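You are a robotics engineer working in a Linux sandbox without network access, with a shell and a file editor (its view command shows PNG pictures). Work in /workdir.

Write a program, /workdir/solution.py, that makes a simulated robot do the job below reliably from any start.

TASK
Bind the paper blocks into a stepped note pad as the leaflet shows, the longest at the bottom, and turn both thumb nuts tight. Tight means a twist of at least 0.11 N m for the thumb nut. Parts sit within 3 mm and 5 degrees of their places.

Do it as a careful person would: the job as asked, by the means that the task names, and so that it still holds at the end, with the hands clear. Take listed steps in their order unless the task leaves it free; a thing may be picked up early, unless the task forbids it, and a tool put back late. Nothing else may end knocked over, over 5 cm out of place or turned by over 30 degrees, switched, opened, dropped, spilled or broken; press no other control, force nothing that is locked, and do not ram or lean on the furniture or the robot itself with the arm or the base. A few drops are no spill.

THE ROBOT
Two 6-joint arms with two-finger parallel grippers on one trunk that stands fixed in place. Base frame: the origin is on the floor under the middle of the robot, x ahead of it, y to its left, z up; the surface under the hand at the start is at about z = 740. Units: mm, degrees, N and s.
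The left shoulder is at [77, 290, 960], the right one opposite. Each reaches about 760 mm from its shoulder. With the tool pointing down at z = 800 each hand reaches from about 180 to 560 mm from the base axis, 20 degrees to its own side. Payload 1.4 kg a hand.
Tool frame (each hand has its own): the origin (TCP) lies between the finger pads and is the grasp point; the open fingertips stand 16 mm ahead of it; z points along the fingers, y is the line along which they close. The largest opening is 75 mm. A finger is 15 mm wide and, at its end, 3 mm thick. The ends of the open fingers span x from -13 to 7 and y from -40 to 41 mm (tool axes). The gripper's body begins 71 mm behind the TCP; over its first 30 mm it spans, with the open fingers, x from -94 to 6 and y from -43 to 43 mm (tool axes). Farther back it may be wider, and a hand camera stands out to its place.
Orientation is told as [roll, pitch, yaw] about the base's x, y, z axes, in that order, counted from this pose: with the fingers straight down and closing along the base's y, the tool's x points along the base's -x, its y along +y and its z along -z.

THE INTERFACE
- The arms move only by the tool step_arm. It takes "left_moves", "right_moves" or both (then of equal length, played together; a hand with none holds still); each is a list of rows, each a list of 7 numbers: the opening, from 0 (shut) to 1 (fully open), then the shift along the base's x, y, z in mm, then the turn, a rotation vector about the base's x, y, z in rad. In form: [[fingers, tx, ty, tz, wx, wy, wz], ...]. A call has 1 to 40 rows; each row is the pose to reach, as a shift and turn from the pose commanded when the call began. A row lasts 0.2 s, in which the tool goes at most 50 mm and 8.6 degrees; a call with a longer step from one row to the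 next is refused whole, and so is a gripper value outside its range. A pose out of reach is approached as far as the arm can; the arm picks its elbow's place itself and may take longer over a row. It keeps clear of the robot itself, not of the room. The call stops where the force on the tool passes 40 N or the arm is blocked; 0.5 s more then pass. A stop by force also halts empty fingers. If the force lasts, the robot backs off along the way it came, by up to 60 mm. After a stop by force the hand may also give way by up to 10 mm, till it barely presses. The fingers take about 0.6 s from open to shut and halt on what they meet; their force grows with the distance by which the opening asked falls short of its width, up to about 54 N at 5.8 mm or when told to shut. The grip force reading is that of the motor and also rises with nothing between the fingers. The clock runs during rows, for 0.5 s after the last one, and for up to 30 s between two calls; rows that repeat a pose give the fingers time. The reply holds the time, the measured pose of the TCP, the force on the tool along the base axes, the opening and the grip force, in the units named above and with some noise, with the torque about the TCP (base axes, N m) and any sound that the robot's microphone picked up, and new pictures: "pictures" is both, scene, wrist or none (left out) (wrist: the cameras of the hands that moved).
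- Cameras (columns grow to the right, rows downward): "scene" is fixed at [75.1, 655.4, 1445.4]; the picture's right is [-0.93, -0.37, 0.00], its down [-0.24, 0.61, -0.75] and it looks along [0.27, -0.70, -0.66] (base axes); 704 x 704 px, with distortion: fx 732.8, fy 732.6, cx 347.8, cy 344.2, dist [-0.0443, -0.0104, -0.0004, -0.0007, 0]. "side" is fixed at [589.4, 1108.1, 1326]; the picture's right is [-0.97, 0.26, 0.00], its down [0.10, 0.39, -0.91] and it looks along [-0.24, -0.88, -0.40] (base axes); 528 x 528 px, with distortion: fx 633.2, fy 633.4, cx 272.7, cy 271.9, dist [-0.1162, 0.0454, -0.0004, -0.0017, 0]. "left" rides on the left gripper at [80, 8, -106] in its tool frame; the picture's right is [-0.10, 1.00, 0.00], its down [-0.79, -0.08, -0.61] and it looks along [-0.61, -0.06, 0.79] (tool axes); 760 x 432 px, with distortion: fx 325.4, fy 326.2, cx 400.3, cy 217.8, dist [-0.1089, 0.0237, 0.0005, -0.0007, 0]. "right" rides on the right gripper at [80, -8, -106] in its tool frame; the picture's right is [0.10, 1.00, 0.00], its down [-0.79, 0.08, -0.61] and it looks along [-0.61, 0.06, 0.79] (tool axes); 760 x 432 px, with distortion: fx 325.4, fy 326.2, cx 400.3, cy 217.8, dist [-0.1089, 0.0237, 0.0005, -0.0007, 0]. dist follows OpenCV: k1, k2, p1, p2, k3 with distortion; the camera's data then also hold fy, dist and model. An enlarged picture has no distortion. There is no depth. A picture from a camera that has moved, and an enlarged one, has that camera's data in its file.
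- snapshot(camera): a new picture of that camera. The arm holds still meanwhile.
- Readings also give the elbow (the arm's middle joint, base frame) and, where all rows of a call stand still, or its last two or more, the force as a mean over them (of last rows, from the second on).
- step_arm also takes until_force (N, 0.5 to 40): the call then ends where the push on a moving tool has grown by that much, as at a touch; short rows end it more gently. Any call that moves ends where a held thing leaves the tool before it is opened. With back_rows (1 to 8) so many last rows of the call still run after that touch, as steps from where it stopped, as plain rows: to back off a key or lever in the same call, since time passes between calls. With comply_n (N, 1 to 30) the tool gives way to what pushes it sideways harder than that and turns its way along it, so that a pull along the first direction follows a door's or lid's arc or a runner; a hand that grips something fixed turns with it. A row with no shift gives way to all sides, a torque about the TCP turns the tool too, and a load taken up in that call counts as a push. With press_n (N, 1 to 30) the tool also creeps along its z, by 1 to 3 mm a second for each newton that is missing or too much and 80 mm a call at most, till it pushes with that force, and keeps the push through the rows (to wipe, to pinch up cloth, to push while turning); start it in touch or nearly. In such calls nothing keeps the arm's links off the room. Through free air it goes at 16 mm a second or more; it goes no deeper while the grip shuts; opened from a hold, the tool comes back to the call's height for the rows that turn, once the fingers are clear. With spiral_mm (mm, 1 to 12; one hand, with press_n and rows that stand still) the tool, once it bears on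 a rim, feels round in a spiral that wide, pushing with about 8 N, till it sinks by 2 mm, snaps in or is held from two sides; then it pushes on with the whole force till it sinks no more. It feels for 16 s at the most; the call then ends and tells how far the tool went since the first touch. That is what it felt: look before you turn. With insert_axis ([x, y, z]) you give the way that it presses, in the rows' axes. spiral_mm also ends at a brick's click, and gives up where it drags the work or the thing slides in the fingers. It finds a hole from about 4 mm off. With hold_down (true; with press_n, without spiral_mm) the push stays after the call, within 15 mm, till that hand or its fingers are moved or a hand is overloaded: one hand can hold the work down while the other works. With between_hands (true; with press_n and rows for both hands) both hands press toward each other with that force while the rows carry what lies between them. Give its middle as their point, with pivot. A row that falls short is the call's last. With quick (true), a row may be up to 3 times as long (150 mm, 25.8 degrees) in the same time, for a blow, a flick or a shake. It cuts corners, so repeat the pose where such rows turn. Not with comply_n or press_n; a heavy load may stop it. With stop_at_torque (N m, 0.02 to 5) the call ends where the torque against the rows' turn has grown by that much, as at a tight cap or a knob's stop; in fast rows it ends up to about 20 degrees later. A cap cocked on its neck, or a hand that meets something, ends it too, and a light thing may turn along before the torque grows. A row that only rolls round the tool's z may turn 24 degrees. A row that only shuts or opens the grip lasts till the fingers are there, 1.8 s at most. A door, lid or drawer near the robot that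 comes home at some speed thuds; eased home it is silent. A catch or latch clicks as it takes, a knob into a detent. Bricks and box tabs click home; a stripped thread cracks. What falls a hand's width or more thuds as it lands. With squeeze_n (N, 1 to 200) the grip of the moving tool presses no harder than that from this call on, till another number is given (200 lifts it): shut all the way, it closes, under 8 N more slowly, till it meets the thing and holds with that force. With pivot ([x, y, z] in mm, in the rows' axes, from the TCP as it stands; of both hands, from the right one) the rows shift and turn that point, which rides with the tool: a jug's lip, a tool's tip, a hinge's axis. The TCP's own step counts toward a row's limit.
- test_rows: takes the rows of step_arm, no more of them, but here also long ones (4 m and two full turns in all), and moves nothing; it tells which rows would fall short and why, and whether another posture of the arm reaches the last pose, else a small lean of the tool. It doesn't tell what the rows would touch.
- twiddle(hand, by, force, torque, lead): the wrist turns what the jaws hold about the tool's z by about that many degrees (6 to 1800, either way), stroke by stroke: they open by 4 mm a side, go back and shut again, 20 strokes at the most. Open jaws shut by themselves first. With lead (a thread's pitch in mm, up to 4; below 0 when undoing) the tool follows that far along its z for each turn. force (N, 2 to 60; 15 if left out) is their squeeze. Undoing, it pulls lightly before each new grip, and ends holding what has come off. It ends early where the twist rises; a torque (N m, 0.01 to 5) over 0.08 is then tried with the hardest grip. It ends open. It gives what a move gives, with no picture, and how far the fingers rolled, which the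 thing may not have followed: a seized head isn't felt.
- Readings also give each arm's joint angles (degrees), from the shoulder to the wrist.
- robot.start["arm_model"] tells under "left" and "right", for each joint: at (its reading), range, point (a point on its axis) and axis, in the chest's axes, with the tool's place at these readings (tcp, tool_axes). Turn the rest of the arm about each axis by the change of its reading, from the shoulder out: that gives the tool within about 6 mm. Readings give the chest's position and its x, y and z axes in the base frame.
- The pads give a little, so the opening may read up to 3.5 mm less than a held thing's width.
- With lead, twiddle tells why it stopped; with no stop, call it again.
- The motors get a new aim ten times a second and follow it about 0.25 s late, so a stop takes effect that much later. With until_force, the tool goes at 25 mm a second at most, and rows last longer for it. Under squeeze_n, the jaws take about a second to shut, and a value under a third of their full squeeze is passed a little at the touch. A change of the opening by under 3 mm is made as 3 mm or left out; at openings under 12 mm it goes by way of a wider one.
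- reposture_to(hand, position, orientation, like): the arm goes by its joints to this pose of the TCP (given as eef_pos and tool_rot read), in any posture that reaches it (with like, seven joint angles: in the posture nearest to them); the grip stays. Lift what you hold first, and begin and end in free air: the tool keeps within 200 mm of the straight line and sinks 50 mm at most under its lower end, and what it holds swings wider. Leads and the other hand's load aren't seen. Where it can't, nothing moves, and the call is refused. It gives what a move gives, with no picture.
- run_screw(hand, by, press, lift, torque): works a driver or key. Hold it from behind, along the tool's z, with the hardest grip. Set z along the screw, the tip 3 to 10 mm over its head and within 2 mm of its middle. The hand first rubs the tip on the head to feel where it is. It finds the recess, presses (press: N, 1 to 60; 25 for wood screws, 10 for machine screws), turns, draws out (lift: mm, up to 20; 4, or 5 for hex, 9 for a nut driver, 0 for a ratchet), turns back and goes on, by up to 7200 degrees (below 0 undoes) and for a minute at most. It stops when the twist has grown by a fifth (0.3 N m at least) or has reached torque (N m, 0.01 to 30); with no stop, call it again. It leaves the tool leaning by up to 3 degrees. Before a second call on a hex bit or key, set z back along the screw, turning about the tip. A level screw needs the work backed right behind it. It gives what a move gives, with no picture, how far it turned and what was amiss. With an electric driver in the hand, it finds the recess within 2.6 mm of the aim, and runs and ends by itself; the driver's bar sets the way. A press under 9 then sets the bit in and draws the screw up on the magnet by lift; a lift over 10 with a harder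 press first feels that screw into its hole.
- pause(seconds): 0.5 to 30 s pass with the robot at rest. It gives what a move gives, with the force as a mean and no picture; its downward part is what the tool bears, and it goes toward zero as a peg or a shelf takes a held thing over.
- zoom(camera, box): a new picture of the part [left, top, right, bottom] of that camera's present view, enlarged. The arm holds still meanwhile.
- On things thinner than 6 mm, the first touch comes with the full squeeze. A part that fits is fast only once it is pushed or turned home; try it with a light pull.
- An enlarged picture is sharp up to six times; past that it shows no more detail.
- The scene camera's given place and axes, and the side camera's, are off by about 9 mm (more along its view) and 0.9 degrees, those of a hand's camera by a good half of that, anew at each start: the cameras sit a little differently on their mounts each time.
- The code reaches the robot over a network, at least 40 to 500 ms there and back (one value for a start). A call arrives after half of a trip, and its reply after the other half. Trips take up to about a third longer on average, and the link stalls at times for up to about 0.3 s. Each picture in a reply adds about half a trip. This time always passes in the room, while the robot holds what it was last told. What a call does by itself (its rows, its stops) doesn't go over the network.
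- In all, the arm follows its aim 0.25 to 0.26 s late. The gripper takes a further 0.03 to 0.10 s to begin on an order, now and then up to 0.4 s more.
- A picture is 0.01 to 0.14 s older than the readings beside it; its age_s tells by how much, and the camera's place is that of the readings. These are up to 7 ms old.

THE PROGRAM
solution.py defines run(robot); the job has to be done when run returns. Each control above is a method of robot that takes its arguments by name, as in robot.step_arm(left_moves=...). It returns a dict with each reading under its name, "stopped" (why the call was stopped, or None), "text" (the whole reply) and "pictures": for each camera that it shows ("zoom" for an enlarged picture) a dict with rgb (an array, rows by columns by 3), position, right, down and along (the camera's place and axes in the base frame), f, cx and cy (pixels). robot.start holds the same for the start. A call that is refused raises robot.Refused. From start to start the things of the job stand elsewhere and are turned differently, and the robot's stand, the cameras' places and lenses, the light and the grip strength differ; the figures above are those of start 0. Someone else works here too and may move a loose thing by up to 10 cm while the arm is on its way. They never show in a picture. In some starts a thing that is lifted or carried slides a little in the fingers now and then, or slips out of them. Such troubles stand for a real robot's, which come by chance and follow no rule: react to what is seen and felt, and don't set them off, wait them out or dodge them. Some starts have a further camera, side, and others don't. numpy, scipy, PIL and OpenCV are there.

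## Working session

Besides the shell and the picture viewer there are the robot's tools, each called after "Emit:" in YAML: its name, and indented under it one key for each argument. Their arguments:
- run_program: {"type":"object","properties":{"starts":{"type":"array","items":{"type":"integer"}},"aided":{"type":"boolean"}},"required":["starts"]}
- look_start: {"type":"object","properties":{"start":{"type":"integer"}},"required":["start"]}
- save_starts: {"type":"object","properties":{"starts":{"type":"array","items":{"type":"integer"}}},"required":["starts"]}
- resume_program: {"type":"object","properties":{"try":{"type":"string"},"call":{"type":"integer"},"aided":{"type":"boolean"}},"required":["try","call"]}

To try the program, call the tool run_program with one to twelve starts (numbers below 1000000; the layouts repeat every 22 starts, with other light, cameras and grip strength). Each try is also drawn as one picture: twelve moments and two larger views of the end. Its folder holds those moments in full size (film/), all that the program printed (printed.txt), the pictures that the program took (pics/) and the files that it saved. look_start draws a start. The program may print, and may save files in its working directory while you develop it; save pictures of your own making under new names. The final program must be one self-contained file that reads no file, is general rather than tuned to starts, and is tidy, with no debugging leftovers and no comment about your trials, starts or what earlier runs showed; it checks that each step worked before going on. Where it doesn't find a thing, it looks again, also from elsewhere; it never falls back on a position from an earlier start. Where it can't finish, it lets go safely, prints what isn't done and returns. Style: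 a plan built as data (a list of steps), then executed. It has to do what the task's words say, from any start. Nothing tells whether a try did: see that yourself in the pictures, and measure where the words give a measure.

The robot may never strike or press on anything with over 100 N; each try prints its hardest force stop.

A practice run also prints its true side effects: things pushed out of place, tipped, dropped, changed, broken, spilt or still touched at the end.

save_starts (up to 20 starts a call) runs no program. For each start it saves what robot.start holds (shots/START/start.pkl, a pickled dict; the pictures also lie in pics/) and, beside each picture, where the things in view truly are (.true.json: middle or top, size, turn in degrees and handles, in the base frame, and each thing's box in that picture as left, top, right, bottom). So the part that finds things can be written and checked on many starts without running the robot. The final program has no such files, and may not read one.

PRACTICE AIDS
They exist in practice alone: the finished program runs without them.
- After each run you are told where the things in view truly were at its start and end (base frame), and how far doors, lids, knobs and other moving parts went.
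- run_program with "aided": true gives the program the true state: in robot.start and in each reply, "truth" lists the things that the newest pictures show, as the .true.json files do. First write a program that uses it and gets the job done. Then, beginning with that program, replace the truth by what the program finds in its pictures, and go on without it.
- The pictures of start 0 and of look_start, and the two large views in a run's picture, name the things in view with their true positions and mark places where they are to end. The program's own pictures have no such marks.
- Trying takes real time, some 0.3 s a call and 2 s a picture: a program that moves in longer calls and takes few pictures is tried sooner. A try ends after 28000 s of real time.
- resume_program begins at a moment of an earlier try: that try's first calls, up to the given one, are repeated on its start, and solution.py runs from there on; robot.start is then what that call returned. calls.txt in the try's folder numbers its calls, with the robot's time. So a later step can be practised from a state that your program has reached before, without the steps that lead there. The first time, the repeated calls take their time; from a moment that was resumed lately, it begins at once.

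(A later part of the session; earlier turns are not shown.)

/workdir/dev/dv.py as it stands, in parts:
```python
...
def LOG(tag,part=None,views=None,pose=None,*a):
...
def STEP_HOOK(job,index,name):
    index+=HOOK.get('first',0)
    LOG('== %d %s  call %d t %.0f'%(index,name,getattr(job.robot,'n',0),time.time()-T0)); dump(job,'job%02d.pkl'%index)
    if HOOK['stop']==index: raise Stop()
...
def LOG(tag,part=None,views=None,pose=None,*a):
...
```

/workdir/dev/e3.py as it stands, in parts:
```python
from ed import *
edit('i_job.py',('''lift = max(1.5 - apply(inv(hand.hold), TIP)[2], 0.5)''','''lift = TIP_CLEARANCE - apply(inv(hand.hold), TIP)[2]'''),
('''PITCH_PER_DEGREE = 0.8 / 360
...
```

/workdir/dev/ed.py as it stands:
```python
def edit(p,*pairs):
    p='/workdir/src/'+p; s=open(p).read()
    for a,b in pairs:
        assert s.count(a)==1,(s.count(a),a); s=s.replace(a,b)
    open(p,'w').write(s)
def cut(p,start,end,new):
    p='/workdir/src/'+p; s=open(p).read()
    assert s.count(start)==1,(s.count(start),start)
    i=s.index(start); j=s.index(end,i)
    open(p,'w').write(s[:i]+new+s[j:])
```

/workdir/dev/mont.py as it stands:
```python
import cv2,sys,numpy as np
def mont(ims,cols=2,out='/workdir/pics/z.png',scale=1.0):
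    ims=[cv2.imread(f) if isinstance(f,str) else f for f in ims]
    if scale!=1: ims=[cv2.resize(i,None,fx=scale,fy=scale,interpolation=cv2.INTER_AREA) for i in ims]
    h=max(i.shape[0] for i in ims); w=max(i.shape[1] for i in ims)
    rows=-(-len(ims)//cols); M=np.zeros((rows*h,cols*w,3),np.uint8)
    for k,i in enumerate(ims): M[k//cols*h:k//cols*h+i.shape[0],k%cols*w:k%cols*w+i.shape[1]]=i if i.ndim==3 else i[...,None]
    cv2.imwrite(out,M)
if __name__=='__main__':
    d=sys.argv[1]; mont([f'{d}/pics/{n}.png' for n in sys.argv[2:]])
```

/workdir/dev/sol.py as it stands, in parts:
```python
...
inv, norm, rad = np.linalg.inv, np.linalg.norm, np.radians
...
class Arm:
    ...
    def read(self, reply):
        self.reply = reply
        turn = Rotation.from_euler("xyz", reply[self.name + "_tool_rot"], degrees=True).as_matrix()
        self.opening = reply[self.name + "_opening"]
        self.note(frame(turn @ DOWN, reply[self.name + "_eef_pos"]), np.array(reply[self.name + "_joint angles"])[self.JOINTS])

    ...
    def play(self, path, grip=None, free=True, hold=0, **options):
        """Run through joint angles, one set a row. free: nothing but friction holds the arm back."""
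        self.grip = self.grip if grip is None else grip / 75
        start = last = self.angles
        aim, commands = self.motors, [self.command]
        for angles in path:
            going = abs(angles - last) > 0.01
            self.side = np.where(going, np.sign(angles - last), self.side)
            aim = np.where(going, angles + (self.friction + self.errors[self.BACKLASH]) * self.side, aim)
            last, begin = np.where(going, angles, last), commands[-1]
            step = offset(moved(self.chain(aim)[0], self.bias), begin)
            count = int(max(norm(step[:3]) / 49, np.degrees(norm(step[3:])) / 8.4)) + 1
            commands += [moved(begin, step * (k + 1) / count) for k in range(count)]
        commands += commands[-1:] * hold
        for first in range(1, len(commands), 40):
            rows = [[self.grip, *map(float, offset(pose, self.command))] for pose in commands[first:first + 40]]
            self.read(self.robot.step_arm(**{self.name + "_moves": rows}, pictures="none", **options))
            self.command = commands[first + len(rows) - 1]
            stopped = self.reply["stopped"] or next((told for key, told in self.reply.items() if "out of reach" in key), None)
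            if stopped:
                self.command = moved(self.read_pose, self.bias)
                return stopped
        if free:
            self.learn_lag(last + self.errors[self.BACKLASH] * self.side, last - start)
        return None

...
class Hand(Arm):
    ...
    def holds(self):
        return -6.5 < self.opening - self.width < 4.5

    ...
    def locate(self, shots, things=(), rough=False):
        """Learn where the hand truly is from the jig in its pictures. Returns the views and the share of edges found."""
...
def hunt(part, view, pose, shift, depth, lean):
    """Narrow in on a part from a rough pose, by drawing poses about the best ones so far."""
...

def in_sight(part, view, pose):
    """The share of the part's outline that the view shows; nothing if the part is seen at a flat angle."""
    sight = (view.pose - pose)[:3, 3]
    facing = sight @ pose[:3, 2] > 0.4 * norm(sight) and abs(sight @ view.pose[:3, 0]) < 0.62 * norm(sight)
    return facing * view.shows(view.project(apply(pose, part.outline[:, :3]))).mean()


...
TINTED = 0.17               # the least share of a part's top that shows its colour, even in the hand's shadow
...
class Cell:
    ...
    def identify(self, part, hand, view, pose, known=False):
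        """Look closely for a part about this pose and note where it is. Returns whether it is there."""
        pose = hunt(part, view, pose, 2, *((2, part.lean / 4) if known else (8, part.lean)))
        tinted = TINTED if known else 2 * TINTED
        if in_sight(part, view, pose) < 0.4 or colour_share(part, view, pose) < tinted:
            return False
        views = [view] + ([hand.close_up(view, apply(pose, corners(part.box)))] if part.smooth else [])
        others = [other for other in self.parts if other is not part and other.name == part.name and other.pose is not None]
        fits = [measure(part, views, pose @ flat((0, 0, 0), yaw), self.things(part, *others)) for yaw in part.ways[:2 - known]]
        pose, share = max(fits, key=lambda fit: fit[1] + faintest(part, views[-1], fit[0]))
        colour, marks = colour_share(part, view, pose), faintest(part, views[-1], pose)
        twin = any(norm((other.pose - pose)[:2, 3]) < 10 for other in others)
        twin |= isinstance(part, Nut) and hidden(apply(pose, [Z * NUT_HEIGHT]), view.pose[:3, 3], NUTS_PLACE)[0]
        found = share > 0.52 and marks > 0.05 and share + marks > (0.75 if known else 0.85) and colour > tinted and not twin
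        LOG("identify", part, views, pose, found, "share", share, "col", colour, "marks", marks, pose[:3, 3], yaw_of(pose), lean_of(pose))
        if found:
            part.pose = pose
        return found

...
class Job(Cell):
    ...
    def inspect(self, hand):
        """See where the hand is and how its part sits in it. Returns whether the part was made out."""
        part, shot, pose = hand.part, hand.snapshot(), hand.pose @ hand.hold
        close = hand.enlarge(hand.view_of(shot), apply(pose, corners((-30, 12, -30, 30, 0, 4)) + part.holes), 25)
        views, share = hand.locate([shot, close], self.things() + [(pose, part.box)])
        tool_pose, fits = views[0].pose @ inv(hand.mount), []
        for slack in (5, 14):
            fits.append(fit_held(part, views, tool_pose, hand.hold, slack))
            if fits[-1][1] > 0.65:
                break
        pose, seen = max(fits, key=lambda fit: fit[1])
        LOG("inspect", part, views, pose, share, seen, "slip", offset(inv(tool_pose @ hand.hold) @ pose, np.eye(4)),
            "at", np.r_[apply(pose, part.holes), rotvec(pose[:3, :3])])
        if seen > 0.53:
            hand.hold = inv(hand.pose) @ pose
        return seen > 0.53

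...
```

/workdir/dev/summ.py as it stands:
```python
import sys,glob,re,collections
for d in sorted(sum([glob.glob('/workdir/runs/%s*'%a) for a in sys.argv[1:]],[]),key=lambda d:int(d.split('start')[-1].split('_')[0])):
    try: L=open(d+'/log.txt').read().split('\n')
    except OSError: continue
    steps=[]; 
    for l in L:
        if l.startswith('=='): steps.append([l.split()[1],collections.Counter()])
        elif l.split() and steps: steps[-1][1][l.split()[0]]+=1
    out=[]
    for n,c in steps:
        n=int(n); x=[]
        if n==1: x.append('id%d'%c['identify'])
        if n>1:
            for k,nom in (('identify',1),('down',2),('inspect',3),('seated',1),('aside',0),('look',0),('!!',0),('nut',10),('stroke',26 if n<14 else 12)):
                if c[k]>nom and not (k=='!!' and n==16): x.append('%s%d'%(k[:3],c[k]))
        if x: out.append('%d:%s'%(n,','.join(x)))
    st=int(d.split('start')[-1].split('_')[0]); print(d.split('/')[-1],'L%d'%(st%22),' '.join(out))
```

```bash
cd /workdir/dev; cat > e4.py <<'E'
from ed import *
edit('f_search.py',('''def in_sight(part, view, pose):
    """The share of the part's outline that the view shows; nothing if the part is seen at a flat angle."""
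    sight = (view.pose - pose)[:3, 3]
    facing = sight @ pose[:3, 2] > 0.4 * norm(sight) and''','''def in_sight(part, view, pose, steep=0.4):
    """The share of the part's outline that the view shows; nothing if the line of sight is less steep than this."""
    sight = (view.pose - pose)[:3, 3]
    facing = sight @ pose[:3, 2] > steep * norm(sight) and'''))
edit('h_cell.py',('''        pose = hunt(part, view, pose, 2, *((2, part.lean / 4) if known else (8, part.lean)))
        tinted = TINTED if known else 2 * TINTED
        if in_sight(part, view, pose) < 0.4 or''','''        depth, lean, steep, tinted, clear = (2, part.lean / 4, 0.25, TINTED, 0.75) if known else (8, part.lean, 0.4, 2 * TINTED, 0.85)
        pose = hunt(part, view, pose, 2, depth, lean)
        if in_sight(part, view, pose, steep) < 0.4 or'''),
('''share + marks > (0.75 if known else 0.85) and''','''share + marks > clear and'''))
edit('e_hand.py',('''        if stopped:
            LOG("stopped", None, None, None, stopped, self.opening, self.pose[:3, 3])
        if self.part and (not self.holds()):''','''        LOG("stopped", None, None, None, stopped, self.opening, self.pose[:3, 3]) if stopped else None
        if self.part and not self.holds():'''))
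edit('i_job.py',('''        views, share = hand.locate([shot, close]''','''        views, _ = hand.locate([shot, close]'''),('''LOG("inspect", part, views, pose, share, seen,''','''LOG("inspect", part, views, pose, _, seen,'''))
E
python3 e4.py; cat > build.py <<'E'
import glob,sys,ast
src=''.join(open(f).read() for f in sorted(glob.glob('/workdir/src/[a-z]_*.py')))
open('/workdir/dev/sol.py','w').write(src)
lines=src.split('\n'); drop=set()
for n in ast.walk(ast.parse(src)):
    if isinstance(n,ast.Expr) and lines[n.lineno-1].strip().startswith(('LOG(','STEP_HOOK(')): drop|=set(range(n.lineno-1,n.end_lineno))
final='\n'.join(l for k,l in enumerate(lines) if k not in drop); ast.parse(final)
assert 'LOG' not in final and 'HOOK' not in final
open('/workdir/dev/final.py','w').write(final)
if len(sys.argv)>1: open('/workdir/solution.py','w').write(final)
E
python3 build.py; wc final.py; python3 -m pyflakes final.py 2>&1 | head; awk 'length>130' final.py | wc -l;  awk '{print length}' final.py | sort -n | tail -3
```

```text
 1637 10841 83743 final.py
python3.13: No module named pyflakes
13
135
136
140
```

```bash
cd /workdir/dev; grep -l "slipped out" ../runs/*/log.txt; for r in 040_start91 040_start58; do grep -v -e creep -e sides ../runs/$r/log.txt | grep -B4 -A5 "slipped out" | cut -c1-190; done; grep -h "left the tool" ../runs/0[0-3]*/printed.txt ../runs/0[0-3]*/log.txt 2>/dev/null | cut -c1-200 | head
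```

```text
../runs/040_start58/log.txt
../runs/040_start91/log.txt
../runs/043_start130/log.txt
identify #16 purple True share 0.82 col 0.73 marks 0.50 [ 29.2 103.5  13.9] 0.60 0.14
  down #17 purple 0.83 [-0.7 -0.9 -1.1] 0.70
grip  purple right 55.40 12.00 [-4.   0.  -4.5]
stopped   stopped in row 9 (right hand): the held thing left the tool; the commanded pose is now the measured one 33.10 [-1.5 -0.6 69.4]
!!   could not put the purple paper block on the posts: the purple paper block slipped out of the right hand
seated #18 purple 0.25 0.81 [ 1.   1.2  0.8  0.  -0.9  1.2]
identify #19 purple True share 0.85 col 0.79 marks 0.57 [ 1.3 -3.4 27.8] -0.02 17.92
identify #20 purple True share 0.83 col 0.78 marks 0.41 [ 0.8 -3.2 27.9] -0.12 17.94
  down #21 purple 0.84 [-0.5  0.5 -0.5] 0.75
grip  purple right 55.40 12.00 [-4.   0.  -4.5]
identify #62 pink p True share 0.77 col 0.29 marks 0.29 [ 57.1 268.7  14.2] -0.75 0.31
  down #63 pink p 0.83 [1.  1.4 0.1] 0.46
grip  pink p left 55.40 36.00 [-28.    0.   -4.5]
stopped   stopped in row 12 (left hand): the held thing left the tool; the commanded pose is now the measured one 44.80 [-2.8  6.7 73.5]
!!   could not put the pink paper block on the posts: the pink paper block slipped out of the left hand
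seated #64 pink p 0.38 0.12 [ 0.9 -0.1  0.  -0.6  0.5 -0.6]
identify #65 pink p True share 0.68 col 0.76 marks 0.67 [26.9 44.7 23.3] 10.97 18.85
identify #66 pink p True share 0.80 col 0.31 marks 0.69 [26.6 44.5 23.2] 10.87 18.79
  down #67 pink p 0.83 [-0.4 -0.7 -0.5] 0.28
grip  pink p right 55.70 24.00 [-20.    0.   -4.5]
could not tighten the right thumb nut: stopped in row 15 (right hand): the held thing left the tool; the commanded pose is now the measured one
could not tighten the right thumb nut: stopped in row 16 (right hand): the held thing left the tool; the commanded pose is now the measured one
could not tighten the right thumb nut: stopped in row 16 (right hand): the held thing left the tool; the commanded pose is now the measured one
could not tighten the right thumb nut: stopped in row 12 (right hand): the held thing left the tool; the commanded pose is now the measured one
could not tighten the right thumb nut: stopped in row 11 (right hand): the held thing left the tool; the commanded pose is now the measured one
could not tighten the right thumb nut: stopped in row 18 (right hand): the held thing left the tool; the commanded pose is now the measured one
could not tighten the right thumb nut: stopped in row 15 (right hand): the held thing left the tool; the commanded pose is now the measured one
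could not tighten the right thumb nut: stopped in row 15 (right hand): the held thing left the tool; the commanded pose is now the measured one
could not tighten the right thumb nut: stopped in row 13 (left hand): the held thing left the tool; the commanded pose is now the measured one
stopped   stopped in row 15 (right hand): the held thing left the tool; the commanded pose is now the measured one 0.00 [ 69.2 -18.3  69.2]
```

Emit:
run_program:
  starts: [132,133,134,135,141,143,145,146,147,148,149,150]

```text
start 132: the program ran to its end; ended at 1285 s after 688 calls; force stops 0; side effects: none; picture: runs/044_start132/film.png
truly, at the start (base frame, mm): purple paper block middle [472.0, 113.0, 755.0], turned -89.0 degrees; blue paper block middle [476.0, -175.0, 755.0], turned -91.0 degrees; teal paper block middle [480.0, -95.0, 755.0], turned -89.0 degrees; green paper block middle [471.0, 194.0, 755.0], turned -90.0 degrees; yellow paper block middle [491.0, -255.0, 755.0], turned -88.0 degrees; orange paper block middle [335.0, 115.0, 755.0], turned -91.0 degrees; red paper block middle [339.0, -176.0, 755.0], turned -89.0 degrees; pink paper block middle [500.0, 278.0, 755.0], turned -91.0 degrees; front cover middle [347.0, 196.0, 755.0], turned -89.0 degrees; binding bar middle [281.0, 36.0, 742.0], turned -114.0 degrees; thumb nut middle [345.0, 34.0, 747.0], turned -123.0 degrees; thumb nut middle [289.0, -27.0, 747.0], turned -112.0 degrees; back board middle [443.0, 10.0, 763.0], turned -90.0 degrees; green tape roll middle [405.0, 400.0, 747.0], turned -90.0 degrees; red tape roll middle [502.0, 400.0, 747.0], turned -90.0 degrees; blue tape roll middle [340.0, 475.0, 747.0], turned -90.0 degrees
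truly, at the end (base frame, mm): purple paper block middle [446.0, 9.0, 749.0], turned -89.0 degrees; blue paper block middle [450.0, 9.0, 752.0], turned -89.0 degrees; teal paper block middle [454.0, 10.0, 755.0], turned -89.0 degrees; green paper block middle [458.0, 10.0, 758.0], turned -89.0 degrees; yellow paper block middle [461.0, 10.0, 761.0], turned -89.0 degrees; orange paper block middle [466.0, 10.0, 764.0], turned -89.0 degrees; red paper block middle [470.0, 10.0, 767.0], turned -89.0 degrees; pink paper block middle [474.0, 10.0, 770.0], turned -90.0 degrees; front cover middle [478.0, 11.0, 773.0], turned -90.0 degrees; binding bar middle [503.0, 11.0, 776.0], turned 90.0 degrees; thumb nut middle [502.0, 31.0, 786.0], turned 130.0 degrees; thumb nut middle [502.0, -9.0, 786.0], turned 170.0 degrees
done

start 133: the program ran to its end; ended at 1283 s after 693 calls; force stops 0; side effects: none; picture: runs/044_start133/film.png
truly, at the start (base frame, mm): purple paper block middle [522.0, 113.0, 755.0], turned -89.0 degrees; blue paper block middle [526.0, -175.0, 755.0], turned -91.0 degrees; teal paper block middle [530.0, -95.0, 755.0], turned -89.0 degrees; green paper block middle [534.0, 196.0, 755.0], turned -91.0 degrees; yellow paper block middle [538.0, -259.0, 755.0], turned -89.0 degrees; orange paper block middle [385.0, 115.0, 755.0], turned -91.0 degrees; red paper block middle [389.0, -176.0, 755.0], turned -89.0 degrees; pink paper block middle [551.0, 287.0, 755.0], turned -91.0 degrees; front cover middle [397.0, 196.0, 755.0], turned -89.0 degrees; binding bar middle [361.0, -16.0, 742.0], turned -143.0 degrees; thumb nut middle [315.0, 48.0, 747.0], turned -88.0 degrees; thumb nut middle [301.0, -56.0, 747.0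], turned -61.0 degrees; back board middle [493.0, 10.0, 763.0], turned -90.0 degrees; green tape roll middle [455.0, 400.0, 747.0], turned -90.0 degrees; blue tape roll middle [390.0, 475.0, 747.0], turned -90.0 degrees; red tape roll middle [552.0, 400.0, 747.0], turned -90.0 degrees
truly, at the end (base frame, mm): purple paper block middle [496.0, 10.0, 749.0], turned -90.0 degrees; blue paper block middle [500.0, 10.0, 752.0], turned -90.0 degrees; teal paper block middle [504.0, 10.0, 755.0], turned -90.0 degrees; green paper block middle [508.0, 10.0, 758.0], turned -90.0 degrees; yellow paper block middle [512.0, 10.0, 761.0], turned -90.0 degrees; orange paper block middle [516.0, 10.0, 764.0], turned -90.0 degrees; red paper block middle [520.0, 10.0, 767.0], turned -90.0 degrees; pink paper block middle [524.0, 10.0, 770.0], turned -90.0 degrees; front cover middle [528.0, 10.0, 773.0], turned -89.0 degrees; binding bar middle [553.0, 11.0, 776.0], turned -89.0 degrees; thumb nut middle [552.0, 31.0, 786.0], turned -177.0 degrees; thumb nut middle [552.0, -9.0, 786.0], turned -56.0 degrees
done

start 134: the program ran to its end; ended at 1371 s after 698 calls; force stops 0; side effects: none; picture: runs/044_start134/film.png
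truly, at the start (base frame, mm): purple paper block middle [522.0, 63.0, 755.0], turned -89.0 degrees; blue paper block middle [526.0, -225.0, 755.0], turned -91.0 degrees; teal paper block middle [530.0, -145.0, 755.0], turned -89.0 degrees; green paper block middle [534.0, 146.0, 755.0], turned -91.0 degrees; yellow paper block middle [538.0, -309.0, 755.0], turned -89.0 degrees; orange paper block middle [385.0, 65.0, 755.0], turned -91.0 degrees; red paper block middle [389.0, -226.0, 755.0], turned -89.0 degrees; pink paper block middle [552.0, 235.0, 755.0], turned -92.0 degrees; front cover middle [397.0, 146.0, 755.0], turned -89.0 degrees; binding bar middle [340.0, -136.0, 750.0], turned -25.0 degrees; thumb nut middle [381.0, -38.0, 747.0], turned -160.0 degrees; thumb nut middle [337.0, -37.0, 747.0], turned 76.0 degrees; blue tape roll middle [390.0, 425.0, 747.0], turned -90.0 degrees; yellow tape roll middle [395.0, 515.0, 747.0], turned -90.0 degrees; wooden core middle [479.0, 422.0, 761.0], turned -90.0 degrees; wooden core middle [479.0, 498.0, 761.0], turned -90.0 degrees
truly, at the end (base frame, mm): purple paper block middle [495.0, -40.0, 749.0], turned -89.0 degrees; blue paper block middle [500.0, -40.0, 752.0], turned -89.0 degrees; teal paper block middle [503.0, -40.0, 755.0], turned -89.0 degrees; green paper block middle [507.0, -39.0, 758.0], turned -90.0 degrees; yellow paper block middle [512.0, -40.0, 761.0], turned -89.0 degrees; orange paper block middle [516.0, -40.0, 764.0], turned -89.0 degrees; red paper block middle [519.0, -40.0, 767.0], turned -90.0 degrees; pink paper block middle [523.0, -40.0, 770.0], turned -90.0 degrees; front cover middle [527.0, -39.0, 773.0], turned -90.0 degrees; binding bar middle [551.0, -39.0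, 776.0], turned -90.0 degrees; thumb nut middle [552.0, -59.0, 786.0], turned 154.0 degrees; thumb nut middle [552.0, -19.0, 786.0], turned 31.0 degrees
done

start 135: the program ran to its end; ended at 282 s after 168 calls; force stops 0; side effects: none; picture: runs/044_start135/film.png
truly, at the start (base frame, mm): purple paper block middle [555.0, -254.0, 755.0], turned -134.0 degrees; blue paper block middle [354.0, -460.0, 755.0], turned -136.0 degrees; teal paper block middle [414.0, -407.0, 755.0], turned -134.0 degrees; green paper block middle [623.0, -203.0, 755.0], turned -136.0 degrees; yellow paper block middle [313.0, -537.0, 755.0], turned -134.0 degrees; orange paper block middle [459.0, -156.0, 755.0], turned -136.0 degrees; red paper block middle [256.0, -364.0, 755.0], turned -134.0 degrees; pink paper block middle [689.0, -157.0, 755.0], turned -135.0 degrees; front cover middle [525.0, -107.0, 755.0], turned -134.0 degrees; binding bar middle [357.0, -278.0, 742.0], turned 134.0 degrees; thumb nut middle [388.0, -191.0, 747.0], turned 49.0 degrees; thumb nut middle [294.0, -224.0, 747.0], turned -163.0 degrees; back board middle [462.0, -306.0, 763.0], turned -135.0 degrees; leaflet middle [602.0, -446.0, 873.0], turned -135.0 degrees
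truly, at the end (base frame, mm): purple paper block middle [464.0, -308.0, 749.0], turned -135.0 degrees; blue paper block middle [424.0, -368.0, 756.0], turned -131.0 degrees; teal paper block middle [414.0, -407.0, 755.0], turned -134.0 degrees; green paper block middle [623.0, -203.0, 755.0], turned -136.0 degrees; yellow paper block middle [313.0, -537.0, 755.0], turned -134.0 degrees; orange paper block middle [459.0, -156.0, 755.0], turned -136.0 degrees; red paper block middle [256.0, -364.0, 755.0], turned -134.0 degrees; pink paper block middle [689.0, -157.0, 755.0], turned -135.0 degrees; front cover middle [525.0, -107.0, 755.0], turned -134.0 degrees; binding bar middle [357.0, -278.0, 742.0], turned 134.0 degrees; thumb nut middle [388.0, -191.0, 747.0], turned 49.0 degrees; thumb nut middle [294.0, -224.0, 747.0], turned -163.0 degrees
could not put the blue paper block on the posts: the blue paper block slipped out of the right hand
could not put the blue paper block on the posts: the right arm was stopped on its way: row 6 (row 6: the arm would meet the robot's body; short by 22.0 mm and 0.0 degrees)
could not put the blue paper block on the posts: there is no way to take the blue paper block
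could not put the blue paper block on the posts: there is no way to take the blue paper block
not done: put the blue paper block on the posts; put the teal paper block on the posts; put the green paper block on the posts; put the yellow paper block on the posts; put the orange paper block on the posts; put the red paper block on the posts; put the pink paper block on the posts; put the front cover on the posts; put the binding bar on the posts; screw the left thumb nut down; screw the right thumb nut down; tighten the right thumb nut; tighten the left thumb nut; take the hands clear

start 141: the program ran to its end; ended at 1317 s after 715 calls; force stops 0; side effects: none; picture: runs/044_start141/film.png
truly, at the start (base frame, mm): purple paper block middle [522.0, 163.0, 755.0], turned -89.0 degrees; blue paper block middle [526.0, -125.0, 755.0], turned -91.0 degrees; teal paper block middle [530.0, -45.0, 755.0], turned -89.0 degrees; green paper block middle [534.0, 246.0, 755.0], turned -91.0 degrees; yellow paper block middle [538.0, -209.0, 755.0], turned -89.0 degrees; orange paper block middle [385.0, 165.0, 755.0], turned -91.0 degrees; red paper block middle [392.0, -135.0, 755.0], turned -89.0 degrees; pink paper block middle [550.0, 328.0, 755.0], turned -91.0 degrees; front cover middle [397.0, 246.0, 755.0], turned -89.0 degrees; binding bar middle [500.0, -168.0, 754.0], turned -1.0 degrees; thumb nut middle [385.0, 84.0, 747.0], turned -143.0 degrees; thumb nut middle [329.0, 48.0, 747.0], turned 58.0 degrees; back board middle [493.0, 60.0, 763.0], turned -90.0 degrees; leaflet middle [691.0, 60.0, 873.0], turned -90.0 degrees; green tape roll middle [455.0, 450.0, 747.0], turned -90.0 degrees
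truly, at the end (base frame, mm): purple paper block middle [495.0, 60.0, 749.0], turned -90.0 degrees; blue paper block middle [500.0, 60.0, 752.0], turned -90.0 degrees; teal paper block middle [503.0, 60.0, 755.0], turned -89.0 degrees; green paper block middle [507.0, 60.0, 758.0], turned -89.0 degrees; yellow paper block middle [511.0, 61.0, 761.0], turned -90.0 degrees; orange paper block middle [516.0, 61.0, 764.0], turned -90.0 degrees; red paper block middle [519.0, 61.0, 767.0], turned -90.0 degrees; pink paper block middle [524.0, 62.0, 770.0], turned -90.0 degrees; front cover middle [528.0, 61.0, 773.0], turned -90.0 degrees; binding bar middle [552.0, 61.0, 776.0], turned 90.0 degrees; thumb nut middle [551.0, 81.0, 786.0], turned 117.0 degrees; thumb nut middle [552.0, 41.0, 786.0], turned -42.0 degrees
done

start 143: the program ran to its end; ended at 1304 s after 718 calls; force stops 0; side effects: none; picture: runs/044_start143/film.png
truly, at the start (base frame, mm): purple paper block middle [522.0, 63.0, 755.0], turned -89.0 degrees; blue paper block middle [526.0, -225.0, 755.0], turned -91.0 degrees; teal paper block middle [530.0, -145.0, 755.0], turned -89.0 degrees; green paper block middle [534.0, 146.0, 755.0], turned -91.0 degrees; yellow paper block middle [538.0, -309.0, 755.0], turned -89.0 degrees; orange paper block middle [385.0, 65.0, 755.0], turned -91.0 degrees; red paper block middle [389.0, -226.0, 755.0], turned -89.0 degrees; pink paper block middle [550.0, 228.0, 755.0], turned -91.0 degrees; front cover middle [397.0, 146.0, 755.0], turned -89.0 degrees; binding bar middle [535.0, -358.0, 752.0], turned -127.0 degrees; thumb nut middle [469.0, 14.0, 747.0], turned -5.0 degrees; thumb nut middle [358.0, -24.0,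 747.0], turned -31.0 degrees; blue tape roll middle [390.0, 425.0, 747.0], turned -90.0 degrees; yellow tape roll middle [395.0, 515.0, 747.0], turned -90.0 degrees; wooden core middle [479.0, 422.0, 761.0], turned -90.0 degrees; green tape roll middle [455.0, 350.0, 747.0], turned -90.0 degrees
truly, at the end (base frame, mm): purple paper block middle [496.0, -39.0, 749.0], turned -89.0 degrees; blue paper block middle [499.0, -40.0, 752.0], turned -89.0 degrees; teal paper block middle [504.0, -40.0, 755.0], turned -89.0 degrees; green paper block middle [507.0, -40.0, 758.0], turned -90.0 degrees; yellow paper block middle [511.0, -40.0, 761.0], turned -89.0 degrees; orange paper block middle [515.0, -40.0, 764.0], turned -89.0 degrees; red paper block middle [519.0, -39.0, 767.0], turned -90.0 degrees; pink paper block middle [523.0, -39.0, 770.0], turned -90.0 degrees; front cover middle [528.0, -39.0, 773.0], turned -90.0 degrees; binding bar middle [551.0, -39.0, 776.0], turned -90.0 degrees; thumb nut middle [552.0, -59.0, 786.0], turned -111.0 degrees; thumb nut middle [552.0, -19.0, 786.0], turned -70.0 degrees
done

start 145: the program ran to its end; ended at 1402 s after 687 calls; force stops 0; side effects: none; picture: runs/044_start145/film.png
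truly, at the start (base frame, mm): purple paper block middle [522.0, 63.0, 755.0], turned -89.0 degrees; blue paper block middle [526.0, -225.0, 755.0], turned -91.0 degrees; teal paper block middle [530.0, -145.0, 755.0], turned -89.0 degrees; green paper block middle [521.0, 148.0, 755.0], turned -88.0 degrees; yellow paper block middle [537.0, -307.0, 755.0], turned -94.0 degrees; orange paper block middle [385.0, 65.0, 755.0], turned -91.0 degrees; red paper block middle [389.0, -226.0, 755.0], turned -89.0 degrees; pink paper block middle [550.0, 228.0, 755.0], turned -91.0 degrees; front cover middle [397.0, 146.0, 755.0], turned -89.0 degrees; binding bar middle [349.0, -85.0, 742.0], turned -175.0 degrees; thumb nut middle [305.0, -2.0, 747.0], turned -126.0 degrees; thumb nut middle [372.0, -37.0, 747.0], turned -72.0 degrees; back board middle [493.0, -40.0, 763.0], turned -90.0 degrees; green tape roll middle [455.0, 350.0, 747.0], turned -90.0 degrees; blue tape roll middle [390.0, 425.0, 747.0], turned -90.0 degrees; red tape roll middle [552.0, 350.0, 747.0], turned -90.0 degrees
truly, at the end (base frame, mm): purple paper block middle [495.0, -40.0, 749.0], turned -89.0 degrees; blue paper block middle [499.0, -40.0, 752.0], turned -89.0 degrees; teal paper block middle [503.0, -40.0, 755.0], turned -89.0 degrees; green paper block middle [507.0, -40.0, 758.0], turned -89.0 degrees; yellow paper block middle [511.0, -40.0, 761.0], turned -89.0 degrees; orange paper block middle [515.0, -40.0, 764.0], turned -89.0 degrees; red paper block middle [519.0, -39.0, 767.0], turned -90.0 degrees; pink paper block middle [523.0, -40.0, 770.0], turned -90.0 degrees; front cover middle [527.0, -39.0, 773.0], turned -90.0 degrees; binding bar middle [551.0, -39.0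, 776.0], turned 90.0 degrees; thumb nut middle [552.0, -59.0, 786.0], turned 159.0 degrees; thumb nut middle [552.0, -19.0, 786.0], turned -116.0 degrees
done

start 146: the program ran to its end; ended at 1348 s after 686 calls; force stops 0; side effects: none; picture: runs/044_start146/film.png
truly, at the start (base frame, mm): purple paper block middle [517.0, 9.0, 755.0], turned -89.0 degrees; blue paper block middle [526.0, -275.0, 755.0], turned -91.0 degrees; teal paper block middle [530.0, -195.0, 755.0], turned -89.0 degrees; green paper block middle [534.0, 96.0, 755.0], turned -91.0 degrees; yellow paper block middle [538.0, -359.0, 755.0], turned -89.0 degrees; orange paper block middle [370.0, 18.0, 755.0], turned -92.0 degrees; red paper block middle [389.0, -276.0, 755.0], turned -89.0 degrees; pink paper block middle [550.0, 178.0, 755.0], turned -91.0 degrees; front cover middle [397.0, 96.0, 755.0], turned -89.0 degrees; binding bar middle [441.0, -354.0, 752.0], turned -60.0 degrees; thumb nut middle [352.0, -75.0, 747.0], turned -22.0 degrees; thumb nut middle [390.0, -95.0, 747.0], turned 37.0 degrees; blue tape roll middle [390.0, 375.0, 747.0], turned -90.0 degrees; yellow tape roll middle [395.0, 465.0, 747.0], turned -90.0 degrees; wooden core middle [479.0, 372.0, 761.0], turned -90.0 degrees; wooden core middle [479.0, 448.0, 761.0], turned -90.0 degrees
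truly, at the end (base frame, mm): purple paper block middle [495.0, -90.0, 749.0], turned -89.0 degrees; blue paper block middle [500.0, -90.0, 752.0], turned -89.0 degrees; teal paper block middle [504.0, -90.0, 755.0], turned -89.0 degrees; green paper block middle [507.0, -90.0, 758.0], turned -89.0 degrees; yellow paper block middle [512.0, -90.0, 761.0], turned -89.0 degrees; orange paper block middle [516.0, -90.0, 764.0], turned -89.0 degrees; red paper block middle [520.0, -90.0, 767.0], turned -89.0 degrees; pink paper block middle [523.0, -90.0, 770.0], turned -89.0 degrees; front cover middle [527.0, -90.0, 773.0], turned -89.0 degrees; binding bar middle [551.0, -89.0, 776.0], turned -90.0 degrees; thumb nut middle [552.0, -69.0, 786.0], turned -62.0 degrees; thumb nut middle [552.0, -109.0, 786.0], turned -5.0 degrees
done

start 147: the program ran to its end; ended at 1417 s after 689 calls; force stops 0; side effects: none; picture: runs/044_start147/film.png
truly, at the start (base frame, mm): purple paper block middle [472.0, 63.0, 755.0], turned -89.0 degrees; blue paper block middle [476.0, -225.0, 755.0], turned -91.0 degrees; teal paper block middle [480.0, -145.0, 755.0], turned -89.0 degrees; green paper block middle [473.0, 148.0, 755.0], turned -94.0 degrees; yellow paper block middle [488.0, -309.0, 755.0], turned -89.0 degrees; orange paper block middle [335.0, 65.0, 755.0], turned -91.0 degrees; red paper block middle [339.0, -226.0, 755.0], turned -89.0 degrees; pink paper block middle [500.0, 232.0, 755.0], turned -94.0 degrees; front cover middle [346.0, 164.0, 755.0], turned -89.0 degrees; binding bar middle [261.0, -34.0, 742.0], turned -109.0 degrees; thumb nut middle [317.0, -27.0, 747.0], turned -73.0 degrees; thumb nut middle [281.0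, -101.0, 747.0], turned 20.0 degrees; back board middle [443.0, -40.0, 763.0], turned -90.0 degrees; green tape roll middle [405.0, 350.0, 747.0], turned -90.0 degrees; red tape roll middle [502.0, 350.0, 747.0], turned -90.0 degrees; leaflet middle [641.0, -40.0, 873.0], turned -90.0 degrees
truly, at the end (base frame, mm): purple paper block middle [446.0, -40.0, 749.0], turned -89.0 degrees; blue paper block middle [450.0, -40.0, 752.0], turned -89.0 degrees; teal paper block middle [454.0, -40.0, 755.0], turned -89.0 degrees; green paper block middle [458.0, -40.0, 758.0], turned -89.0 degrees; yellow paper block middle [462.0, -40.0, 761.0], turned -89.0 degrees; orange paper block middle [466.0, -40.0, 764.0], turned -89.0 degrees; red paper block middle [470.0, -40.0, 767.0], turned -89.0 degrees; pink paper block middle [474.0, -40.0, 770.0], turned -89.0 degrees; front cover middle [479.0, -40.0, 773.0], turned -89.0 degrees; binding bar middle [502.0, -39.0, 776.0], turned 90.0 degrees; thumb nut middle [501.0, -19.0, 786.0], turned -146.0 degrees; thumb nut middle [502.0, -59.0, 786.0], turned 31.0 degrees; wooden core middle [429.0, 422.0, 761.0], turned -90.0 degrees
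could not put the red paper block on the posts: the red paper block slipped out of the right hand
done

start 148: the program ran to its end; ended at 1440 s after 712 calls; force stops 0; side effects: none; picture: runs/044_start148/film.png
truly, at the start (base frame, mm): purple paper block middle [522.0, 113.0, 755.0], turned -89.0 degrees; blue paper block middle [526.0, -175.0, 755.0], turned -91.0 degrees; teal paper block middle [530.0, -95.0, 755.0], turned -89.0 degrees; green paper block middle [522.0, 189.0, 755.0], turned -92.0 degrees; yellow paper block middle [538.0, -259.0, 755.0], turned -89.0 degrees; orange paper block middle [385.0, 115.0, 755.0], turned -91.0 degrees; red paper block middle [390.0, -192.0, 755.0], turned -89.0 degrees; pink paper block middle [551.0, 286.0, 755.0], turned -91.0 degrees; front cover middle [397.0, 196.0, 755.0], turned -89.0 degrees; binding bar middle [512.0, -276.0, 759.0], turned 111.0 degrees; thumb nut middle [357.0, -26.0, 747.0], turned -134.0 degrees; thumb nut middle [330.0, 52.0, 747.0], turned 44.0 degrees; back board middle [493.0, 10.0, 763.0], turned -90.0 degrees; green tape roll middle [455.0, 400.0, 747.0], turned -90.0 degrees; leaflet middle [691.0, 10.0, 873.0], turned -90.0 degrees; blue tape roll middle [390.0, 475.0, 747.0], turned -90.0 degrees
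truly, at the end (base frame, mm): purple paper block middle [495.0, 10.0, 749.0], turned -89.0 degrees; blue paper block middle [499.0, 9.0, 752.0], turned -89.0 degrees; teal paper block middle [503.0, 10.0, 755.0], turned -90.0 degrees; green paper block middle [507.0, 10.0, 758.0], turned -90.0 degrees; yellow paper block middle [512.0, 10.0, 761.0], turned -90.0 degrees; orange paper block middle [515.0, 10.0, 764.0], turned -90.0 degrees; red paper block middle [520.0, 10.0, 767.0], turned -90.0 degrees; pink paper block middle [524.0, 11.0, 770.0], turned -90.0 degrees; front cover middle [528.0, 11.0, 773.0], turned -90.0 degrees; binding bar middle [552.0, 11.0, 776.0], turned 90.0 degrees; thumb nut middle [551.0, 31.0, 786.0], turned 127.0 degrees; thumb nut middle [552.0, -9.0, 786.0], turned 13.0 degrees
done

start 149: the program ran to its end; ended at 1278 s after 711 calls; force stops 0; side effects: none; picture: runs/044_start149/film.png
truly, at the start (base frame, mm): purple paper block middle [522.0, 13.0, 755.0], turned -89.0 degrees; blue paper block middle [522.0, -283.0, 755.0], turned -87.0 degrees; teal paper block middle [530.0, -195.0, 755.0], turned -89.0 degrees; green paper block middle [534.0, 96.0, 755.0], turned -91.0 degrees; yellow paper block middle [538.0, -359.0, 755.0], turned -89.0 degrees; orange paper block middle [385.0, 15.0, 755.0], turned -91.0 degrees; red paper block middle [389.0, -276.0, 755.0], turned -89.0 degrees; pink paper block middle [550.0, 178.0, 755.0], turned -91.0 degrees; front cover middle [397.0, 96.0, 755.0], turned -89.0 degrees; binding bar middle [369.0, -105.0, 742.0], turned 129.0 degrees; thumb nut middle [350.0, -116.0, 747.0], turned 41.0 degrees; thumb nut middle [311.0, -14.0, 747.0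], turned 44.0 degrees; back board middle [493.0, -90.0, 763.0], turned -90.0 degrees; green tape roll middle [455.0, 300.0, 747.0], turned -90.0 degrees; blue tape roll middle [390.0, 375.0, 747.0], turned -90.0 degrees; wooden core middle [479.0, 372.0, 761.0], turned -90.0 degrees
truly, at the end (base frame, mm): purple paper block middle [495.0, -90.0, 749.0], turned -89.0 degrees; blue paper block middle [500.0, -90.0, 752.0], turned -89.0 degrees; teal paper block middle [504.0, -90.0, 755.0], turned -89.0 degrees; green paper block middle [508.0, -90.0, 758.0], turned -89.0 degrees; yellow paper block middle [512.0, -90.0, 761.0], turned -89.0 degrees; orange paper block middle [516.0, -90.0, 764.0], turned -89.0 degrees; red paper block middle [520.0, -90.0, 767.0], turned -89.0 degrees; pink paper block middle [524.0, -89.0, 770.0], turned -90.0 degrees; front cover middle [528.0, -90.0, 773.0], turned -89.0 degrees; binding bar middle [551.0, -89.0, 776.0], turned 90.0 degrees; thumb nut middle [552.0, -69.0, 786.0], turned 4.0 degrees; thumb nut middle [552.0, -109.0, 786.0], turned 3.0 degrees
could not put the purple paper block on the posts: there is no way to take the purple paper block
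done

start 150: the program ran to its end; ended at 1342 s after 711 calls; force stops 0; side effects: none; picture: runs/044_start150/film.png
truly, at the start (base frame, mm): purple paper block middle [470.0, 114.0, 755.0], turned -90.0 degrees; blue paper block middle [476.0, -175.0, 755.0], turned -91.0 degrees; teal paper block middle [480.0, -95.0, 755.0], turned -89.0 degrees; green paper block middle [484.0, 196.0, 755.0], turned -91.0 degrees; yellow paper block middle [488.0, -259.0, 755.0], turned -89.0 degrees; orange paper block middle [335.0, 115.0, 755.0], turned -91.0 degrees; red paper block middle [339.0, -156.0, 755.0], turned -87.0 degrees; pink paper block middle [500.0, 278.0, 755.0], turned -91.0 degrees; front cover middle [346.0, 203.0, 755.0], turned -89.0 degrees; binding bar middle [291.0, 183.0, 745.0], turned 103.0 degrees; thumb nut middle [280.0, 9.0, 747.0], turned 52.0 degrees; thumb nut middle [267.0, -53.0, 747.0], turned 164.0 degrees; back board middle [443.0, 10.0, 763.0], turned -90.0 degrees; green tape roll middle [405.0, 400.0, 747.0], turned -90.0 degrees; blue tape roll middle [340.0, 475.0, 747.0], turned -90.0 degrees; red tape roll middle [502.0, 400.0, 747.0], turned -90.0 degrees
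truly, at the end (base frame, mm): purple paper block middle [446.0, 10.0, 749.0], turned -90.0 degrees; blue paper block middle [450.0, 10.0, 752.0], turned -90.0 degrees; teal paper block middle [454.0, 10.0, 755.0], turned -89.0 degrees; green paper block middle [459.0, 10.0, 758.0], turned -89.0 degrees; yellow paper block middle [462.0, 10.0, 761.0], turned -90.0 degrees; orange paper block middle [466.0, 10.0, 764.0], turned -90.0 degrees; red paper block middle [470.0, 10.0, 767.0], turned -90.0 degrees; pink paper block middle [474.0, 10.0, 770.0], turned -90.0 degrees; front cover middle [478.0, 11.0, 773.0], turned -90.0 degrees; binding bar middle [503.0, 11.0, 776.0], turned 90.0 degrees; thumb nut middle [502.0, 31.0, 786.0], turned -5.0 degrees; thumb nut middle [502.0, -9.0, 786.0], turned 70.0 degrees
done
```

```bash
cd /workdir/dev; python3 summ.py 044; F="grep -v -e creep -e sides"; sed -n '/== 3 /,$p' ../runs/044_start135/log.txt | $F | cut -c1-190;  sed -n '/== 1 /,/== 3/p' ../runs/044_start149/log.txt | $F | cut -c1-150 | grep -E "bindin|purple|!!"; sed -n '/== 8 /,/== 9/p' ../runs/044_start147/log.txt | $F | cut -c1-170
```

```text
044_start132 L0 1:id19 13:dow3
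044_start133 L1 1:id20 8:ins4
044_start134 L2 1:id18 2:ins4 4:ide3,dow4
044_start135 L3 1:id15 3:ide20,!!5
044_start141 L9 1:id20 3:ide2,dow4 5:ins5 11:ide2,ins4,asi1
044_start143 L11 1:id16 2:dow3 6:ide3,ins4,asi2 13:dow3
044_start145 L13 1:id18
044_start146 L14 1:id21
044_start147 L15 1:id22 8:!!1 11:ins4
044_start148 L16 1:id20 3:ide2 6:ide2,dow4,ins4,asi1
044_start149 L17 1:id18 2:ide4,!!1 9:ins4 11:ins4
044_start150 L18 1:id18 9:dow3 11:ins7 13:dow3
== 3 put the blue paper block on the posts  call 72 t 234  
identify #22 blue p True share 0.84 col 0.90 marks 0.51 [  33.2 -185.1   14. ] -1.05 0.07
  down #23 blue p 0.78 [ 1.4  0.5 -0.1] 0.89
grip  blue p right 55.60 12.00 [-4.   0.  -4.5]
stopped   stopped in row 8 (right hand): the held thing left the tool; the commanded pose is now the measured one 35.50 [ 5.1 -0.9 83.8]
!!   could not put the blue paper block on the posts: the blue paper block slipped out of the right hand
seated #24 blue p 0.71 0.00 [-1.2  1.4  0.3  0.1 -0.1 -0.4]
identify #25 blue p True share 0.77 col 0.91 marks 0.62 [ 17.2 -70.   15. ] 3.52 16.36
identify #26 teal p False share 0.40 col 0.55 marks 0.01 [  37.4 -104.8   19.1] 3.17 9.56
identify #27 teal p False share 0.56 col 0.60 marks 0.14 [  38.3 -124.2   14. ] 3.30 0.15
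identify #28 bindin False share 0.33 col 0.91 marks -0.05 [  42.5 -162.7   15.4] 88.32 4.93
identify #29 blue p True share 0.81 col 0.91 marks 0.58 [ 17.3 -70.   14.4] 3.43 17.43
identify #30 teal p False share 0.39 col 0.56 marks -0.03 [  35.4 -107.2   25.9] 3.84 5.12
identify #31 teal p False share 0.60 col 0.67 marks 0.06 [  38.3 -104.3   10.9] 1.19 2.37
identify #32 teal p False share 0.17 col 0.53 marks -0.05 [  35.2 -130.3   15.8] 170.67 2.45
identify #33 teal p False share 0.58 col 0.84 marks 0.01 [ 126.2 -100.   -75.2] -164.12 43.12
identify #34 bindin True share 0.74 col 0.98 marks 0.75 [-93.8 -53.9   0.8] 88.80 0.20
identify #35 teal p False share 0.41 col 0.47 marks -0.00 [ 32.2 -97.4  29.3] -176.15 7.74
identify #36 teal p False share 0.53 col 0.81 marks -0.01 [  40.  -119.2   10.5] -160.34 32.84
identify #37 teal p False share 0.56 col 0.87 marks 0.10 [  37.4 -116.2   21.1] -179.79 15.71
identify #38 teal p False share 0.55 col 0.87 marks 0.10 [  37.4 -116.5   21.1] -179.52 15.22
stopped   row 6 (row 6: the arm would meet the robot's body; short by 22.0 mm and 0.0 degrees) 75.10 [-121.6 -280.8  127.6]
!!   could not put the blue paper block on the posts: the right arm was stopped on its way: row 6 (row 6: the arm would meet the robot's body; short by 22.0 mm and 0.0 degrees)
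identify #39 blue p True share 0.81 col 0.91 marks 0.56 [ 17.5 -70.   14.3] 3.45 17.46
identify #40 bindin True share 0.73 col 0.99 marks 0.74 [-93.9 -53.9   0.8] 88.78 0.21
!!   could not put the blue paper block on the posts: there is no way to take the blue paper block
identify #41 bindin False share 0.28 col 0.91 marks -0.04 [  42.6 -160.1   15.4] 92.38 1.04
identify #42 blue p True share 0.80 col 0.91 marks 0.55 [ 17.4 -70.   14.4] 3.43 17.40
identify #43 bindin True share 0.73 col 0.99 marks 0.74 [-93.8 -53.9   0.7] 88.79 0.23
!!   could not put the blue paper block on the posts: there is no way to take the blue paper block
!!   not done: put the blue paper block on the posts; put the teal paper block on the posts; put the green paper block on the posts; put the yellow paper block on the posts; put the orange p
identify #1 purple False share 0.47 col 0.68 marks 0.00 [ -3.5 103.9  13.9] 0.58 0.12
identify #2 purple True share 0.70 col 0.99 marks 0.54 [ 45.2 130.  -11.9] -0.32 6.58
identify #9 bindin True share 0.65 col 0.98 marks 0.69 [-123.9  -15.     0.8] 38.97 0.27
== 2 put the purple paper block on the posts  call 45 t 259  
identify #21 purple True share 0.78 col 0.83 marks 0.47 [ 29.3 103.6  14.1] 0.66 0.10
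!!   could not put the purple paper block on the posts: there is no way to take the purple paper block
identify #22 purple True share 0.76 col 0.89 marks 0.55 [ 29.3 103.6  13.9] 0.64 0.17
  down #23 purple 0.78 [-0.4 -0.2  0.1] 0.91
grip  purple right 55.50 24.00 [-28.    0.   -4.5]
inspect #24 purple 0.63 0.64 slip [ 0.8  0.5  2.4  0.  -2.5  0.5] at [57.   2.2 68.2 -0.1 -2.8  0.3]
inspect #25 purple 0.64 0.75 slip [-0.1 -0.4  0.1 -0.  -0.1 -0.1] at [58.7 -1.9 53.1  0.4 -0.8 -0.2]
inspect #26 purple 0.62 0.76 slip [-0.1  0.   0.   0.  -0.1  0. ] at [59.3 -0.3 43.  -0.4  0.7  0.4]
seated #27 purple 0.78 0.87 [-0.2  0.1 -0.1  0.  -0.1  0.4]
== 8 put the red paper block on the posts  call 260 t 594  
identify #59 red pa True share 0.74 col 0.88 marks 0.50 [-104.8 -186.    14.1] 0.48 0.58
  down #60 red pa 0.83 [-2.6 -0.3  0.2] 0.85
grip  red pa right 55.60 12.00 [-4.   0.  -4.5]
stopped   stopped in row 10 (right hand): the held thing left the tool; the commanded pose is now the measured one 29.40 [20.7  0.6 68.9]
!!   could not put the red paper block on the posts: the red paper block slipped out of the right hand
seated #61 red pa 0.80 0.90 [ 0.7  0.2 -0.   0.2 -0.7 -0.3]
== 9 put the pink paper block on the posts  call 278 t 618  
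```

```bash
cd /workdir/dev; python3 -c "
from dv import *
ims=[cv2.imread('../runs/044_start135/dbg/%03d.jpg'%k) for k in (25,31,42)]
ims=[cv2.resize(i,(1200,int(i.shape[0]*1200/i.shape[1]))) for i in ims]
cv2.imwrite('/tmp/a.jpg',np.vstack(ims[:3]))"
```

```text
(no output)
```

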